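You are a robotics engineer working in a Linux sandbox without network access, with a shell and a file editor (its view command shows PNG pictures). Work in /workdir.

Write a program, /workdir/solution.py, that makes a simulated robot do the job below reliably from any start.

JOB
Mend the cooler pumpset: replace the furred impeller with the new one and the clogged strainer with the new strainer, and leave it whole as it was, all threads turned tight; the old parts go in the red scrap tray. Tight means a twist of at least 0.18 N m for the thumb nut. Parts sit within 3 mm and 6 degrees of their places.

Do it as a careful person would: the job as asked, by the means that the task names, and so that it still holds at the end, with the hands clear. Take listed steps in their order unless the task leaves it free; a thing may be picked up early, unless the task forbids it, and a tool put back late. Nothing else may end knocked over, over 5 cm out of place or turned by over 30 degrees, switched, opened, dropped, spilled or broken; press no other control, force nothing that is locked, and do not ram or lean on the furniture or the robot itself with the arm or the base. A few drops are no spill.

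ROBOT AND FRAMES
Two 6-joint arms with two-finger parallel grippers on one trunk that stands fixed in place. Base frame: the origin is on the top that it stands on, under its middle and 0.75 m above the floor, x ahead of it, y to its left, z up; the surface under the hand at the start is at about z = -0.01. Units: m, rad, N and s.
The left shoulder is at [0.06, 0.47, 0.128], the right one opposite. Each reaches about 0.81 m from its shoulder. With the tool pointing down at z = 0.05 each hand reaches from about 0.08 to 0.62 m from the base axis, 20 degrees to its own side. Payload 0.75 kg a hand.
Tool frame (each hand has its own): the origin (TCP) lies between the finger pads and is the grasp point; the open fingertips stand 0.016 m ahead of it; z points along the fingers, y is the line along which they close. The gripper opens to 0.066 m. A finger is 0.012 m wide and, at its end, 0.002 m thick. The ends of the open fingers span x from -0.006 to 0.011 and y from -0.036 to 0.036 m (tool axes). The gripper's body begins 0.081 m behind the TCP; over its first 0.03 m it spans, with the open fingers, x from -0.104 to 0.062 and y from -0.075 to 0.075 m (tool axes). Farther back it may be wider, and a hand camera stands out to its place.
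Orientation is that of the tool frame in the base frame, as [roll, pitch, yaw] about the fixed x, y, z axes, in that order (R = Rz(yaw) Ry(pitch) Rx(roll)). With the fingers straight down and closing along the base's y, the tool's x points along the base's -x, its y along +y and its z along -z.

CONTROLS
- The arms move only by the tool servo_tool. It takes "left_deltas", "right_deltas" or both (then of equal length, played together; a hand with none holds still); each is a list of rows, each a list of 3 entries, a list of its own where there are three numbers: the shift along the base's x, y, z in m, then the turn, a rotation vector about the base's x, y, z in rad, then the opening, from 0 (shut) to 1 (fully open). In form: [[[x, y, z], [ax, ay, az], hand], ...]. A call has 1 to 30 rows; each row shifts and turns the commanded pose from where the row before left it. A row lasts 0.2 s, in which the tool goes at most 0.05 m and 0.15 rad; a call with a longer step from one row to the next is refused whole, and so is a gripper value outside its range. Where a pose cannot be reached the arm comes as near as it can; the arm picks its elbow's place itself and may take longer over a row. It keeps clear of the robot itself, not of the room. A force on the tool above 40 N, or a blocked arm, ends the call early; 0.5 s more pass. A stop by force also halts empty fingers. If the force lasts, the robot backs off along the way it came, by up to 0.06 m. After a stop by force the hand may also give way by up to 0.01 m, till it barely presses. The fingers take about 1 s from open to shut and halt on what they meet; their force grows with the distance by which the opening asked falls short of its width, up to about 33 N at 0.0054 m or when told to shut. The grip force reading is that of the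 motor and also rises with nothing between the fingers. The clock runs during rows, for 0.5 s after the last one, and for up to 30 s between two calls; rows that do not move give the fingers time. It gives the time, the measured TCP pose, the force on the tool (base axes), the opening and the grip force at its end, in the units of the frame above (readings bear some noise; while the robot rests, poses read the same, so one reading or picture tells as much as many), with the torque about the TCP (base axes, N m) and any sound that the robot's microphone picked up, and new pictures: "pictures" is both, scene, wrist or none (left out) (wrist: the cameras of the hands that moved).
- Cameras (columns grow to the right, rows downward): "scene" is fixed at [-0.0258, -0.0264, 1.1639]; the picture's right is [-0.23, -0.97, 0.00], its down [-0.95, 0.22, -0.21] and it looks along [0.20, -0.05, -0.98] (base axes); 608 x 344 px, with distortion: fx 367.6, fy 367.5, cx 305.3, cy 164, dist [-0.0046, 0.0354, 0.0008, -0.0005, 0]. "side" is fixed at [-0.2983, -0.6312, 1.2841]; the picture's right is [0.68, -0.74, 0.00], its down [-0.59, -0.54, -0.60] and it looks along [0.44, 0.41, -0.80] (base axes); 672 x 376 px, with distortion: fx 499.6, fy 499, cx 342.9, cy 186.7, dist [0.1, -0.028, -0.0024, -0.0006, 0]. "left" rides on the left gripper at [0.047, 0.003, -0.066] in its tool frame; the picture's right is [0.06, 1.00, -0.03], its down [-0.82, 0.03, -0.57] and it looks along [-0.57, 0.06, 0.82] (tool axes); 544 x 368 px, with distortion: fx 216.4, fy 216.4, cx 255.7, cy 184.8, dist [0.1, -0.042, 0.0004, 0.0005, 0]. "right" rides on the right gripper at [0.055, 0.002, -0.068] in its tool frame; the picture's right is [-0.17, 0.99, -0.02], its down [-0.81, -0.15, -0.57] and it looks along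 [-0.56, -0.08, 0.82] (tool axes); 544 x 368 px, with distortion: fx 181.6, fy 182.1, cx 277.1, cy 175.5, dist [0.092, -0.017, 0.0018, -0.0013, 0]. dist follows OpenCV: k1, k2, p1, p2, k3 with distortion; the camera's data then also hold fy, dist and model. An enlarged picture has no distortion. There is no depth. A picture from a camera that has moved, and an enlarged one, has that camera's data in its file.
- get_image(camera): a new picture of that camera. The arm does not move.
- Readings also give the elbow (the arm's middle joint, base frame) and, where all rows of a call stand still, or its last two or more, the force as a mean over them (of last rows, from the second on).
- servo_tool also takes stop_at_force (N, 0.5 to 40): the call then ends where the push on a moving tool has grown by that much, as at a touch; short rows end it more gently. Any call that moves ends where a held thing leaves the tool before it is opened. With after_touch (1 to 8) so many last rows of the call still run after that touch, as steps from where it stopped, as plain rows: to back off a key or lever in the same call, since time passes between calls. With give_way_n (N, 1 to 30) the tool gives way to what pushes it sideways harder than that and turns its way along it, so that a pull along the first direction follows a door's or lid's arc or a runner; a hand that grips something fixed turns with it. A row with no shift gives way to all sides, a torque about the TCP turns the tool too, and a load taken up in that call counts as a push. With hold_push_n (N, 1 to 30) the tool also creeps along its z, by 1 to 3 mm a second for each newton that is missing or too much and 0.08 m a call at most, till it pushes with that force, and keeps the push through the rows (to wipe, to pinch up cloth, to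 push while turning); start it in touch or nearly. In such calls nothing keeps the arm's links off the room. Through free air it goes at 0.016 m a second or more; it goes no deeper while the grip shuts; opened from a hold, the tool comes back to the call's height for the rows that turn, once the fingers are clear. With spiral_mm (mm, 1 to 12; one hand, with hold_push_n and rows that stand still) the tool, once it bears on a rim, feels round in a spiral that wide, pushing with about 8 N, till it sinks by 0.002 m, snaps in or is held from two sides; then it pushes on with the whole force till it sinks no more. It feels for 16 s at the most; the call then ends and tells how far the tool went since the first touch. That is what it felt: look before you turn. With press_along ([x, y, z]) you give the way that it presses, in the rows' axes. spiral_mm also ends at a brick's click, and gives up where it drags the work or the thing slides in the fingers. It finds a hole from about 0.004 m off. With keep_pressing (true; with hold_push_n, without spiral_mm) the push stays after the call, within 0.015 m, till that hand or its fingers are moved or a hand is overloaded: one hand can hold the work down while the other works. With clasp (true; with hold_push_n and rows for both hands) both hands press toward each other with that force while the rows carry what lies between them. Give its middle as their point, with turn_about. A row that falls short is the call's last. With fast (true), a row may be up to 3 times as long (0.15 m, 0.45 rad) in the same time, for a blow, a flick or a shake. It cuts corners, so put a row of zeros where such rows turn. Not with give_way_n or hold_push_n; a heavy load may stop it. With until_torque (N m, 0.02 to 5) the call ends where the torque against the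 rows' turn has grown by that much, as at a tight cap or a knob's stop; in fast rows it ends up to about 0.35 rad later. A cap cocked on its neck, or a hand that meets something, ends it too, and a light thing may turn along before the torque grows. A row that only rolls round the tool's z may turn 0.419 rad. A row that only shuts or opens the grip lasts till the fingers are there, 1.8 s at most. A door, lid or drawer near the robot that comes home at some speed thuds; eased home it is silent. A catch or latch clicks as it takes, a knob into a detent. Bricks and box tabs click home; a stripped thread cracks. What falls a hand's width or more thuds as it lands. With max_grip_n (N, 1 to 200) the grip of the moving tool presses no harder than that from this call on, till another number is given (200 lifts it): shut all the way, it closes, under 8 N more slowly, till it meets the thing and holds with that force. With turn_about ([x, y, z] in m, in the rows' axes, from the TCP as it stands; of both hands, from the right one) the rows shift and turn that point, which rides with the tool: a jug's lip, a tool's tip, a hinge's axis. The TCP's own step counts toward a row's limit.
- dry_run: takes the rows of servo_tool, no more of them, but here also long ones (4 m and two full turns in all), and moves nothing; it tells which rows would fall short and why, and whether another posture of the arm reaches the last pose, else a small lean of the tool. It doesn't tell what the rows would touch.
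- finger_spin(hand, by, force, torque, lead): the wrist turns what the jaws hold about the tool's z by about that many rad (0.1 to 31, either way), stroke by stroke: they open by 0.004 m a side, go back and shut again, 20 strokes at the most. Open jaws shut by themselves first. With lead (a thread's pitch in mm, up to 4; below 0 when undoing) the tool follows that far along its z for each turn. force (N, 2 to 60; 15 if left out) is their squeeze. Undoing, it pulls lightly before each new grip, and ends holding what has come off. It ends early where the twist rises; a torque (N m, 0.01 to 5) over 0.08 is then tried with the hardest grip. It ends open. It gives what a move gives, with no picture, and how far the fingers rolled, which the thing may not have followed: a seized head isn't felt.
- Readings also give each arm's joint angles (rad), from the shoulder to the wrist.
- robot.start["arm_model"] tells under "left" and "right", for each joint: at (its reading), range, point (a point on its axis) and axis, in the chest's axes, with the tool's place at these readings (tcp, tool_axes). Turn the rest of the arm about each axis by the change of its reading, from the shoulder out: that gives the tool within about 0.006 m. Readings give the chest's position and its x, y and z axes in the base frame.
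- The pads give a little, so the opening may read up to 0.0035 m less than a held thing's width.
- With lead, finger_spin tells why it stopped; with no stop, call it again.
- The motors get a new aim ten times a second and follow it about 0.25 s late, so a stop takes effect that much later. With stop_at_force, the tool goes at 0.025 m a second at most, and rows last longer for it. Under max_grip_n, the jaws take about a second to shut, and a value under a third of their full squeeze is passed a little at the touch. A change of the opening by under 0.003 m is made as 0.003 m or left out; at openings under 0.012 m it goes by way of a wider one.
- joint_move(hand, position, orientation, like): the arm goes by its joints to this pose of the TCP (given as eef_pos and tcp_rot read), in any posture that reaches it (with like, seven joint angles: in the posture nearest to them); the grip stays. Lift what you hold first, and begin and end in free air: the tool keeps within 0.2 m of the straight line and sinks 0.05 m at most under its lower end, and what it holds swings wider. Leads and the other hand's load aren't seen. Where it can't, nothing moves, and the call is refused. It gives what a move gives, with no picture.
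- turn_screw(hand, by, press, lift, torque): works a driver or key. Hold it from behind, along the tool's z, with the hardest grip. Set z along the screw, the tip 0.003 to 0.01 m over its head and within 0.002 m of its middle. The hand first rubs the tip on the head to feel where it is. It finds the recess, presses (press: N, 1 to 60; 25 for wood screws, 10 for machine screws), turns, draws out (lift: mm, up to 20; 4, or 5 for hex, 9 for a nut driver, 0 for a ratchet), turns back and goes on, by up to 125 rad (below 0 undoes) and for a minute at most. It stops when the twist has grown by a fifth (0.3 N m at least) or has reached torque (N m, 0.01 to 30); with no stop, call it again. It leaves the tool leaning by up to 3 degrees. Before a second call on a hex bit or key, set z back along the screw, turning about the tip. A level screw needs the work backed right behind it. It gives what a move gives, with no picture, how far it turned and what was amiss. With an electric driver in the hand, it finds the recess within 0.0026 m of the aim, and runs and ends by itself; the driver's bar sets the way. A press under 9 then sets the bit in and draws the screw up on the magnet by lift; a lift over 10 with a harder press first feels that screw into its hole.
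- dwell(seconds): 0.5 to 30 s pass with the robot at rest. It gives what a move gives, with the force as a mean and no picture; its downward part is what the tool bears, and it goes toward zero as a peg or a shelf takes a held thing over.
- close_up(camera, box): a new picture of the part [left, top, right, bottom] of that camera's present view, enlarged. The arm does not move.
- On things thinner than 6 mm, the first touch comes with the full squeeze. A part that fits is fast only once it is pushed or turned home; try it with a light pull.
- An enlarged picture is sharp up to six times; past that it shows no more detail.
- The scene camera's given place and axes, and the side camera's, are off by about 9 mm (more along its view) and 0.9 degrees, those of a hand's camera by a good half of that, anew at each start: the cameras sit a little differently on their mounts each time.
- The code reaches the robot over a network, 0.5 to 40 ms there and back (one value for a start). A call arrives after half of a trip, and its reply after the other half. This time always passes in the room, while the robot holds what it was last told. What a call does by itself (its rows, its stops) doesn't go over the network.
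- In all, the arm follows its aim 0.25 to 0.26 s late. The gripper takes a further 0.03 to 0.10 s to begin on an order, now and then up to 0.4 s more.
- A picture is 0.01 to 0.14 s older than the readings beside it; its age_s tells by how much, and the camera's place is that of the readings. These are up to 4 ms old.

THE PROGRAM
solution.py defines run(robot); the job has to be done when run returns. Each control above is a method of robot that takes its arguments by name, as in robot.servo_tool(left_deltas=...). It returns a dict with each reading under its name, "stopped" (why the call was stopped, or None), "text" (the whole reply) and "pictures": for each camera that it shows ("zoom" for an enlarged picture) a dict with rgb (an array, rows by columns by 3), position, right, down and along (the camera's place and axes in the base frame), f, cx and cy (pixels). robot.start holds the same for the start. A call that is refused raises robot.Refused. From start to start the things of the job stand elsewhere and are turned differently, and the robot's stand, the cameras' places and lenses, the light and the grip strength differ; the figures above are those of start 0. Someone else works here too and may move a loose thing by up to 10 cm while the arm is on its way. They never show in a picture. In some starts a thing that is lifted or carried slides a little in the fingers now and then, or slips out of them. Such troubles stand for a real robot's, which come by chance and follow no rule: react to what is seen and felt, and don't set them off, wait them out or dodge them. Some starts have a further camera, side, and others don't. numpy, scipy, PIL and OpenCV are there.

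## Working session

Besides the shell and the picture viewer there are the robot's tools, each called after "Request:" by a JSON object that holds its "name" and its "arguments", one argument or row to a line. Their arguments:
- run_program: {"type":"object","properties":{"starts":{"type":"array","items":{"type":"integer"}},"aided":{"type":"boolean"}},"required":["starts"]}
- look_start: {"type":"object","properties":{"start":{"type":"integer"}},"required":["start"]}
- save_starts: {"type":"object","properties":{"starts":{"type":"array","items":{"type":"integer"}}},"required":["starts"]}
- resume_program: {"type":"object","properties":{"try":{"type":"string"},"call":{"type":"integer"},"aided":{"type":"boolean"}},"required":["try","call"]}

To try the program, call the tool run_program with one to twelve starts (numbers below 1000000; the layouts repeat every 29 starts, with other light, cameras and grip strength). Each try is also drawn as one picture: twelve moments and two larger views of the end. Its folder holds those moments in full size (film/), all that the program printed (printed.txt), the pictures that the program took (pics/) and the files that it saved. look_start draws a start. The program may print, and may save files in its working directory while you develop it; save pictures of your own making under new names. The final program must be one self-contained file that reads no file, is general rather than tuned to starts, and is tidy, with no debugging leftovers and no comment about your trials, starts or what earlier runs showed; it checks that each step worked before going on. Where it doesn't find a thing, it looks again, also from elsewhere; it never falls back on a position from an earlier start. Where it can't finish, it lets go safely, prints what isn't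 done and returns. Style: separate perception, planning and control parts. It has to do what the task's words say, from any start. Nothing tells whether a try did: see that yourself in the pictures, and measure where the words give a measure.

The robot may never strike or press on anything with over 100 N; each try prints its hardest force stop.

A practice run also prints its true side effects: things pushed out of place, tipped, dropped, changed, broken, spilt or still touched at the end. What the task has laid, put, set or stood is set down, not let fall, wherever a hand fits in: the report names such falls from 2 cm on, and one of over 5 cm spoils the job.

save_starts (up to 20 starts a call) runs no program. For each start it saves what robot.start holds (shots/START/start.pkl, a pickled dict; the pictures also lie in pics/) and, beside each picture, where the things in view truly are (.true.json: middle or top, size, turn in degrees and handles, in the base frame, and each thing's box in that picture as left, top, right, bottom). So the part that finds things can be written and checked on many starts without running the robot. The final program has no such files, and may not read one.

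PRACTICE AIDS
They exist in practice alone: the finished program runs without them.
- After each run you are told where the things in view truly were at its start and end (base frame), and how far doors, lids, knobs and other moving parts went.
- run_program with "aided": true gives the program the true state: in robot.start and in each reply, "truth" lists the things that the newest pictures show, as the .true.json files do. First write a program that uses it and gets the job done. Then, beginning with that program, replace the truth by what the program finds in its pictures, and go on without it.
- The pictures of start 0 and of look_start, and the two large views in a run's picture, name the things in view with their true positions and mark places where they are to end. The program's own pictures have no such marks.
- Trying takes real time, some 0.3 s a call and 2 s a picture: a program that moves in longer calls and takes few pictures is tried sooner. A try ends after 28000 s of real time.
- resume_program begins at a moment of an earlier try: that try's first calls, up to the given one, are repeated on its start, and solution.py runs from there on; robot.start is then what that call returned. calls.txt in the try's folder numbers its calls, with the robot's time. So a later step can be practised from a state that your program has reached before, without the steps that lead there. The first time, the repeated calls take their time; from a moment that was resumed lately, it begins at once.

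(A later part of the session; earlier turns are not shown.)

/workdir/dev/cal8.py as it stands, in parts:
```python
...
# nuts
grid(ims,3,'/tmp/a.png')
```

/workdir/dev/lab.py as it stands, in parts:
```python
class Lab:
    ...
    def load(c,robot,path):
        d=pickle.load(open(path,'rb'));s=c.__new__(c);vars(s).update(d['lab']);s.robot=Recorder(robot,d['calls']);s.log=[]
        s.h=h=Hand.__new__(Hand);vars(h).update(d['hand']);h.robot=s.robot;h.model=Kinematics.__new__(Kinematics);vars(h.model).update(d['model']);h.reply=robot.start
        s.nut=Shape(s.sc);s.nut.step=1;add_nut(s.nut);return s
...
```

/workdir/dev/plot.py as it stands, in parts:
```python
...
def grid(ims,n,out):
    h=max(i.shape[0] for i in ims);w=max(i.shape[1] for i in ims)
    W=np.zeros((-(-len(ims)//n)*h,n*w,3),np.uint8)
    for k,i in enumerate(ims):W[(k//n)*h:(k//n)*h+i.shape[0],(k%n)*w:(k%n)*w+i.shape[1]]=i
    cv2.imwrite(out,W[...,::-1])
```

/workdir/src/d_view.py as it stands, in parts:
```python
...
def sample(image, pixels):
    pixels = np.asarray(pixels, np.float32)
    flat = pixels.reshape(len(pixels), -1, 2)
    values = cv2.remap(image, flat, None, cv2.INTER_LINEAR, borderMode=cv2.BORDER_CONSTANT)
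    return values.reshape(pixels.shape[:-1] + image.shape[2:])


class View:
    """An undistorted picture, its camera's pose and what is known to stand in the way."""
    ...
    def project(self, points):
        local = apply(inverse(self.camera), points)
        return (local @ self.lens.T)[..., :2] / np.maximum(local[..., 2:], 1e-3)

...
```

Request:
{"name": "run_program", "arguments": {
  "starts": [29,30,31,32,34,36,37,39,40,41,42,43],
  "aided": true
}}

```text
start 29: the program ran to its end; ended at 5 s after 9 calls; force stops 0; side effects: none; picture: runs/011_start29/film.png
truly, at the start (base frame, m): new impeller middle [0.13, -0.067, 0.005], turned 19.0 degrees; pump cover middle [0.289, -0.012, 0.128], turned -96.0 degrees; new strainer middle [0.333, -0.266, 0.007], turned 109.0 degrees; thumb nut middle [0.294, 0.038, 0.15], turned -96.0 degrees; thumb nut middle [0.284, -0.062, 0.153], turned 13.0 degrees; clogged strainer middle [0.289, -0.012, 0.14], turned -96.0 degrees; red scrap tray top [0.348, 0.278, -0.005], turned -93.0 degrees; cooler pumpset leaflet middle [0.596, -0.303, 0.122], turned -96.0 degrees; red scrap tray middle [0.348, 0.278, 0.006], turned -93.0 degrees; peg block middle [0.186, -0.381, 0.012], turned -91.0 degrees
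truly, at the end (base frame, m): new impeller middle [0.13, -0.067, 0.005], turned 19.0 degrees; pump cover middle [0.289, -0.012, 0.128], turned -96.0 degrees; new strainer middle [0.333, -0.266, 0.007], turned 109.0 degrees; thumb nut middle [0.294, 0.038, 0.15], turned -96.0 degrees; thumb nut middle [0.284, -0.062, 0.153], turned 13.0 degrees; clogged strainer middle [0.289, -0.012, 0.14], turned -96.0 degrees; red scrap tray top [0.348, 0.278, -0.005], turned -93.0 degrees; peg block middle [0.186, -0.381, 0.012], turned -91.0 degrees; red scrap tray middle [0.348, 0.278, 0.006], turned -93.0 degrees; cooler pumpset leaflet middle [0.596, -0.303, 0.122], turned -96.0 degrees

start 30: the program ran to its end; ended at 3 s after 9 calls; force stops 0; side effects: none; picture: runs/011_start30/film.png
truly, at the start (base frame, m): new impeller middle [0.251, -0.337, 0.008], turned 153.0 degrees; pump cover middle [0.338, -0.091, 0.126], turned -85.0 degrees; new strainer middle [0.457, -0.371, 0.01], turned 160.0 degrees; thumb nut middle [0.333, -0.043, 0.147], turned -85.0 degrees; thumb nut middle [0.342, -0.139, 0.149], turned -44.0 degrees; clogged strainer middle [0.338, -0.091, 0.137], turned -85.0 degrees; red scrap tray top [0.197, 0.176, -0.002], turned -86.0 degrees; peg block middle [0.303, -0.511, 0.015], turned -117.0 degrees; cooler pumpset leaflet middle [0.684, -0.342, 0.133], turned -84.0 degrees; red scrap tray middle [0.197, 0.176, 0.009], turned -86.0 degrees
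truly, at the end (base frame, m): new impeller middle [0.251, -0.337, 0.008], turned 153.0 degrees; pump cover middle [0.338, -0.091, 0.126], turned -85.0 degrees; new strainer middle [0.457, -0.371, 0.01], turned 160.0 degrees; thumb nut middle [0.333, -0.043, 0.147], turned -85.0 degrees; thumb nut middle [0.342, -0.139, 0.149], turned -44.0 degrees; clogged strainer middle [0.338, -0.091, 0.137], turned -85.0 degrees; red scrap tray top [0.197, 0.176, -0.002], turned -86.0 degrees; peg block middle [0.303, -0.511, 0.015], turned -117.0 degrees; red scrap tray middle [0.197, 0.176, 0.009], turned -86.0 degrees; cooler pumpset leaflet middle [0.684, -0.342, 0.133], turned -84.0 degrees

start 31: the program ran to its end; ended at 7 s after 9 calls; force stops 0; side effects: none; picture: runs/011_start31/film.png
truly, at the start (base frame, m): new impeller middle [0.197, -0.135, 0.005], turned -90.0 degrees; pump cover middle [0.326, 0.003, 0.124], turned -86.0 degrees; new strainer middle [0.324, -0.233, 0.007], turned 114.0 degrees; thumb nut middle [0.322, 0.052, 0.147], turned -28.0 degrees; thumb nut middle [0.329, -0.046, 0.145], turned -86.0 degrees; clogged strainer middle [0.326, 0.003, 0.136], turned -86.0 degrees; red scrap tray top [0.333, 0.223, -0.005], turned -94.0 degrees; red scrap tray middle [0.333, 0.223, 0.006], turned -94.0 degrees; peg block middle [0.24, -0.383, 0.003], turned -123.0 degrees; cooler pumpset leaflet middle [0.593, -0.338, 0.125], turned -99.0 degrees
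truly, at the end (base frame, m): new impeller middle [0.197, -0.135, 0.005], turned -90.0 degrees; pump cover middle [0.326, 0.003, 0.124], turned -86.0 degrees; new strainer middle [0.324, -0.233, 0.007], turned 114.0 degrees; thumb nut middle [0.322, 0.052, 0.147], turned -28.0 degrees; thumb nut middle [0.329, -0.046, 0.145], turned -86.0 degrees; clogged strainer middle [0.326, 0.003, 0.136], turned -86.0 degrees; red scrap tray top [0.333, 0.223, -0.005], turned -94.0 degrees; peg block middle [0.24, -0.383, 0.003], turned -123.0 degrees; red scrap tray middle [0.333, 0.223, 0.006], turned -94.0 degrees; cooler pumpset leaflet middle [0.593, -0.338, 0.125], turned -99.0 degrees

start 32: the program ran to its end; ended at 7 s after 9 calls; force stops 0; side effects: none; picture: runs/011_start32/film.png
truly, at the start (base frame, m): new impeller middle [0.085, -0.213, 0.006], turned 70.0 degrees; pump cover middle [0.227, -0.025, 0.128], turned -85.0 degrees; new strainer middle [0.287, -0.231, 0.008], turned -51.0 degrees; thumb nut middle [0.222, 0.025, 0.15], turned -85.0 degrees; thumb nut middle [0.231, -0.075, 0.15], turned -85.0 degrees; clogged strainer middle [0.227, -0.025, 0.14], turned -85.0 degrees; red scrap tray top [0.268, 0.305, -0.005], turned -43.0 degrees; cooler pumpset leaflet middle [0.556, -0.135, 0.118], turned -80.0 degrees; red scrap tray middle [0.268, 0.305, 0.007], turned -43.0 degrees; peg block middle [0.269, -0.414, 0.004], turned -62.0 degrees
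truly, at the end (base frame, m): new impeller middle [0.085, -0.213, 0.006], turned 70.0 degrees; pump cover middle [0.227, -0.025, 0.128], turned -85.0 degrees; new strainer middle [0.287, -0.231, 0.008], turned -51.0 degrees; thumb nut middle [0.222, 0.025, 0.15], turned -85.0 degrees; thumb nut middle [0.231, -0.075, 0.15], turned -85.0 degrees; clogged strainer middle [0.227, -0.025, 0.14], turned -85.0 degrees; red scrap tray top [0.268, 0.305, -0.005], turned -43.0 degrees; peg block middle [0.269, -0.414, 0.004], turned -62.0 degrees; red scrap tray middle [0.268, 0.305, 0.007], turned -43.0 degrees

start 34: the program ran to its end; ended at 7 s after 9 calls; force stops 0; side effects: none; picture: runs/011_start34/film.png
truly, at the start (base frame, m): new impeller middle [0.132, -0.076, 0.008], turned 109.0 degrees; pump cover middle [0.333, 0.021, 0.141], turned -89.0 degrees; new strainer middle [0.34, -0.209, 0.01], turned -144.0 degrees; thumb nut middle [0.333, 0.075, 0.166], turned -101.0 degrees; thumb nut middle [0.334, -0.034, 0.166], turned -58.0 degrees; clogged strainer middle [0.333, 0.021, 0.154], turned -89.0 degrees; red scrap tray top [0.467, 0.234, -0.004], turned -62.0 degrees; red scrap tray middle [0.467, 0.234, 0.007], turned -62.0 degrees; peg block middle [0.222, -0.35, 0.006], turned -79.0 degrees
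truly, at the end (base frame, m): new impeller middle [0.132, -0.076, 0.008], turned 109.0 degrees; pump cover middle [0.333, 0.021, 0.141], turned -89.0 degrees; new strainer middle [0.34, -0.209, 0.01], turned -144.0 degrees; thumb nut middle [0.333, 0.075, 0.166], turned -101.0 degrees; thumb nut middle [0.334, -0.034, 0.166], turned -58.0 degrees; clogged strainer middle [0.333, 0.021, 0.154], turned -89.0 degrees; red scrap tray top [0.467, 0.234, -0.004], turned -62.0 degrees; peg block middle [0.222, -0.35, 0.006], turned -79.0 degrees; red scrap tray middle [0.467, 0.234, 0.007], turned -62.0 degrees; cooler pumpset leaflet middle [0.633, -0.305, 0.126], turned -85.0 degrees

start 36: the program ran to its end; ended at 6 s after 9 calls; force stops 0; side effects: none; picture: runs/011_start36/film.png
truly, at the start (base frame, m): new impeller middle [0.337, -0.232, 0.005], turned -178.0 degrees; pump cover middle [0.329, -0.028, 0.131], turned -96.0 degrees; new strainer middle [0.214, -0.142, 0.007], turned 22.0 degrees; thumb nut middle [0.334, 0.024, 0.154], turned -96.0 degrees; thumb nut middle [0.324, -0.079, 0.154], turned -96.0 degrees; clogged strainer middle [0.329, -0.028, 0.144], turned -96.0 degrees; red scrap tray top [0.202, 0.235, -0.006], turned -110.0 degrees; red scrap tray middle [0.202, 0.235, 0.006], turned -110.0 degrees; cooler pumpset leaflet middle [0.587, -0.246, 0.122], turned -98.0 degrees; peg block middle [0.228, -0.449, 0.003], turned -142.0 degrees
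truly, at the end (base frame, m): new impeller middle [0.337, -0.232, 0.005], turned -178.0 degrees; pump cover middle [0.329, -0.028, 0.131], turned -96.0 degrees; new strainer middle [0.214, -0.142, 0.007], turned 22.0 degrees; thumb nut middle [0.334, 0.024, 0.154], turned -96.0 degrees; thumb nut middle [0.324, -0.079, 0.154], turned -96.0 degrees; clogged strainer middle [0.329, -0.028, 0.144], turned -96.0 degrees; red scrap tray top [0.202, 0.235, -0.006], turned -110.0 degrees; peg block middle [0.228, -0.449, 0.003], turned -142.0 degrees; red scrap tray middle [0.202, 0.235, 0.006], turned -110.0 degrees; cooler pumpset leaflet middle [0.587, -0.246, 0.122], turned -98.0 degrees

start 37: the program ran to its end; ended at 6 s after 9 calls; force stops 0; side effects: none; picture: runs/011_start37/film.png
truly, at the start (base frame, m): new impeller middle [0.428, -0.045, 0.007], turned -128.0 degrees; pump cover middle [0.311, 0.053, 0.125], turned -83.0 degrees; new strainer middle [0.395, -0.255, 0.009], turned 138.0 degrees; thumb nut middle [0.305, 0.101, 0.148], turned 45.0 degrees; thumb nut middle [0.317, 0.004, 0.148], turned -55.0 degrees; clogged strainer middle [0.311, 0.053, 0.137], turned -83.0 degrees; red scrap tray top [0.246, 0.404, -0.003], turned -88.0 degrees; red scrap tray middle [0.246, 0.404, 0.007], turned -88.0 degrees; peg block middle [0.258, -0.34, 0.013], turned -94.0 degrees; cooler pumpset leaflet middle [0.64, -0.101, 0.136], turned -80.0 degrees
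truly, at the end (base frame, m): new impeller middle [0.428, -0.045, 0.007], turned -128.0 degrees; pump cover middle [0.311, 0.053, 0.125], turned -83.0 degrees; new strainer middle [0.395, -0.255, 0.009], turned 138.0 degrees; thumb nut middle [0.305, 0.101, 0.148], turned 45.0 degrees; thumb nut middle [0.317, 0.004, 0.148], turned -55.0 degrees; clogged strainer middle [0.311, 0.053, 0.137], turned -83.0 degrees; red scrap tray top [0.246, 0.404, -0.003], turned -88.0 degrees; red scrap tray middle [0.246, 0.404, 0.007], turned -88.0 degrees; peg block middle [0.258, -0.34, 0.013], turned -94.0 degrees

start 39: the program ran to its end; ended at 4 s after 9 calls; force stops 0; side effects: none; picture: runs/011_start39/film.png
truly, at the start (base frame, m): new impeller middle [0.178, -0.09, 0.01], turned 68.0 degrees; pump cover middle [0.305, -0.113, 0.141], turned -93.0 degrees; new strainer middle [0.345, -0.352, 0.012], turned -176.0 degrees; thumb nut middle [0.308, -0.059, 0.166], turned -37.0 degrees; thumb nut middle [0.302, -0.167, 0.165], turned 112.0 degrees; clogged strainer middle [0.305, -0.113, 0.154], turned -93.0 degrees; red scrap tray top [0.376, 0.182, -0.002], turned -88.0 degrees; peg block middle [0.25, -0.449, 0.008], turned -44.0 degrees; red scrap tray middle [0.376, 0.182, 0.01], turned -88.0 degrees; cooler pumpset leaflet middle [0.62, -0.376, 0.134], turned -92.0 degrees
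truly, at the end (base frame, m): new impeller middle [0.178, -0.09, 0.01], turned 68.0 degrees; pump cover middle [0.305, -0.113, 0.141], turned -93.0 degrees; new strainer middle [0.345, -0.352, 0.012], turned -176.0 degrees; thumb nut middle [0.308, -0.059, 0.166], turned -37.0 degrees; thumb nut middle [0.302, -0.167, 0.165], turned 112.0 degrees; clogged strainer middle [0.305, -0.113, 0.154], turned -93.0 degrees; red scrap tray top [0.376, 0.182, -0.002], turned -88.0 degrees; peg block middle [0.25, -0.449, 0.008], turned -44.0 degrees; cooler pumpset leaflet middle [0.62, -0.376, 0.134], turned -92.0 degrees; red scrap tray middle [0.376, 0.182, 0.01], turned -88.0 degrees

start 40: the program ran to its end; ended at 7 s after 9 calls; force stops 0; side effects: none; picture: runs/011_start40/film.png
truly, at the start (base frame, m): new impeller middle [0.109, -0.086, 0.012], turned 152.0 degrees; pump cover middle [0.207, -0.033, 0.142], turned -83.0 degrees; new strainer middle [0.274, -0.177, 0.014], turned -147.0 degrees; thumb nut middle [0.2, 0.02, 0.167], turned -151.0 degrees; thumb nut middle [0.213, -0.086, 0.166], turned -143.0 degrees; clogged strainer middle [0.207, -0.033, 0.155], turned -83.0 degrees; red scrap tray top [0.22, 0.21, 0.0], turned -84.0 degrees; cooler pumpset leaflet middle [0.52, -0.207, 0.138], turned -79.0 degrees; red scrap tray middle [0.22, 0.21, 0.012], turned -84.0 degrees; peg block middle [0.249, -0.371, 0.01], turned -128.0 degrees
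truly, at the end (base frame, m): new impeller middle [0.109, -0.086, 0.012], turned 152.0 degrees; pump cover middle [0.207, -0.033, 0.142], turned -83.0 degrees; new strainer middle [0.274, -0.177, 0.014], turned -147.0 degrees; thumb nut middle [0.2, 0.02, 0.167], turned -151.0 degrees; thumb nut middle [0.213, -0.086, 0.166], turned -143.0 degrees; clogged strainer middle [0.207, -0.033, 0.155], turned -83.0 degrees; red scrap tray top [0.22, 0.21, 0.0], turned -84.0 degrees; peg block middle [0.249, -0.371, 0.01], turned -128.0 degrees; cooler pumpset leaflet middle [0.52, -0.207, 0.138], turned -79.0 degrees; red scrap tray middle [0.22, 0.21, 0.012], turned -84.0 degrees

start 41: the program ran to its end; ended at 4 s after 9 calls; force stops 0; side effects: none; picture: runs/011_start41/film.png
truly, at the start (base frame, m): new impeller middle [0.205, -0.264, 0.013], turned 68.0 degrees; pump cover middle [0.306, -0.098, 0.149], turned -84.0 degrees; new strainer middle [0.44, -0.041, 0.015], turned 63.0 degrees; thumb nut middle [0.3, -0.042, 0.176], turned 85.0 degrees; thumb nut middle [0.312, -0.154, 0.174], turned -84.0 degrees; clogged strainer middle [0.306, -0.098, 0.163], turned -84.0 degrees; red scrap tray top [0.161, 0.242, 0.001], turned -91.0 degrees; peg block middle [0.268, -0.501, 0.02], turned -82.0 degrees; red scrap tray middle [0.161, 0.242, 0.012], turned -91.0 degrees; cooler pumpset leaflet middle [0.632, -0.359, 0.131], turned -82.0 degrees
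truly, at the end (base frame, m): new impeller middle [0.205, -0.264, 0.013], turned 68.0 degrees; pump cover middle [0.306, -0.098, 0.149], turned -84.0 degrees; new strainer middle [0.44, -0.041, 0.015], turned 63.0 degrees; thumb nut middle [0.3, -0.042, 0.176], turned 85.0 degrees; thumb nut middle [0.312, -0.154, 0.174], turned -84.0 degrees; clogged strainer middle [0.306, -0.098, 0.163], turned -84.0 degrees; red scrap tray top [0.161, 0.242, 0.001], turned -91.0 degrees; peg block middle [0.268, -0.501, 0.02], turned -82.0 degrees; red scrap tray middle [0.161, 0.242, 0.012], turned -91.0 degrees; cooler pumpset leaflet middle [0.632, -0.359, 0.131], turned -82.0 degrees

start 42: the program ran to its end; ended at 4 s after 9 calls; force stops 0; side effects: none; picture: runs/011_start42/film.png
truly, at the start (base frame, m): new impeller middle [0.272, 0.009, 0.013], turned 11.0 degrees; pump cover middle [0.178, 0.066, 0.146], turned -92.0 degrees; new strainer middle [0.267, -0.2, 0.015], turned 146.0 degrees; thumb nut middle [0.179, 0.121, 0.17], turned -92.0 degrees; thumb nut middle [0.176, 0.011, 0.171], turned -7.0 degrees; clogged strainer middle [0.178, 0.066, 0.159], turned -92.0 degrees; red scrap tray top [0.325, 0.27, 0.001], turned -143.0 degrees; red scrap tray middle [0.325, 0.27, 0.011], turned -143.0 degrees; cooler pumpset leaflet middle [0.462, -0.237, 0.123], turned -93.0 degrees; peg block middle [0.058, -0.316, 0.01], turned -145.0 degrees
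truly, at the end (base frame, m): new impeller middle [0.272, 0.009, 0.013], turned 11.0 degrees; pump cover middle [0.178, 0.066, 0.146], turned -92.0 degrees; new strainer middle [0.267, -0.2, 0.015], turned 146.0 degrees; thumb nut middle [0.179, 0.121, 0.17], turned -92.0 degrees; thumb nut middle [0.176, 0.011, 0.171], turned -7.0 degrees; clogged strainer middle [0.178, 0.066, 0.159], turned -92.0 degrees; red scrap tray top [0.325, 0.27, 0.001], turned -143.0 degrees; red scrap tray middle [0.325, 0.27, 0.011], turned -143.0 degrees; cooler pumpset leaflet middle [0.462, -0.237, 0.123], turned -93.0 degrees; peg block middle [0.058, -0.316, 0.01], turned -145.0 degrees

start 43: the program ran to its end; ended at 4 s after 9 calls; force stops 0; side effects: none; picture: runs/011_start43/film.png
truly, at the start (base frame, m): new impeller middle [0.243, -0.177, 0.013], turned 111.0 degrees; pump cover middle [0.329, -0.075, 0.137], turned -90.0 degrees; new strainer middle [0.383, -0.244, 0.015], turned 79.0 degrees; thumb nut middle [0.329, -0.024, 0.162], turned 115.0 degrees; thumb nut middle [0.33, -0.126, 0.162], turned 145.0 degrees; clogged strainer middle [0.329, -0.075, 0.15], turned -90.0 degrees; red scrap tray top [0.196, 0.243, 0.001], turned -116.0 degrees; red scrap tray middle [0.196, 0.243, 0.012], turned -116.0 degrees; peg block middle [0.285, -0.493, 0.019], turned -84.0 degrees; cooler pumpset leaflet middle [0.661, -0.284, 0.13], turned -89.0 degrees
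truly, at the end (base frame, m): new impeller middle [0.243, -0.177, 0.013], turned 111.0 degrees; pump cover middle [0.329, -0.075, 0.137], turned -90.0 degrees; new strainer middle [0.383, -0.244, 0.015], turned 79.0 degrees; thumb nut middle [0.329, -0.024, 0.162], turned 115.0 degrees; thumb nut middle [0.33, -0.126, 0.162], turned 145.0 degrees; clogged strainer middle [0.329, -0.075, 0.15], turned -90.0 degrees; red scrap tray top [0.196, 0.243, 0.001], turned -116.0 degrees; peg block middle [0.285, -0.493, 0.019], turned -84.0 degrees; red scrap tray middle [0.196, 0.243, 0.012], turned -116.0 degrees; cooler pumpset leaflet middle [0.661, -0.284, 0.13], turned -89.0 degrees
```

```bash
cd /workdir/dev && cat > sc1.py <<'E'
from lib import *
ims=[]
xs=np.arange(.64,-.02,-.002);ys=np.arange(.55,-.55,-.002);G=np.dstack([*np.meshgrid(xs,ys,indexing='ij'),np.zeros((len(xs),len(ys)))])
for f in sorted(glob.glob('../runs/011_*/log.pkl')):
    o=pickle.load(open(f,'rb'));P={(a,b):View(c) for a,b,c in o['pics']}
    a,b=[sample(P[(k,'scene')].rgb,P[(k,'scene')].project(G)) for k in('left','right')]
    im=np.where((G[...,1]>0)[...,None],a,b).copy();cv2.putText(im,f[12:19]+str(P[('all','scene')].camera[:3,3]),(3,14),0,.45,(255,255,0));ims.append(im)
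grid(ims,3,'/tmp/a.png')
E
python3 sc1.py
```

```text
(no output)
```

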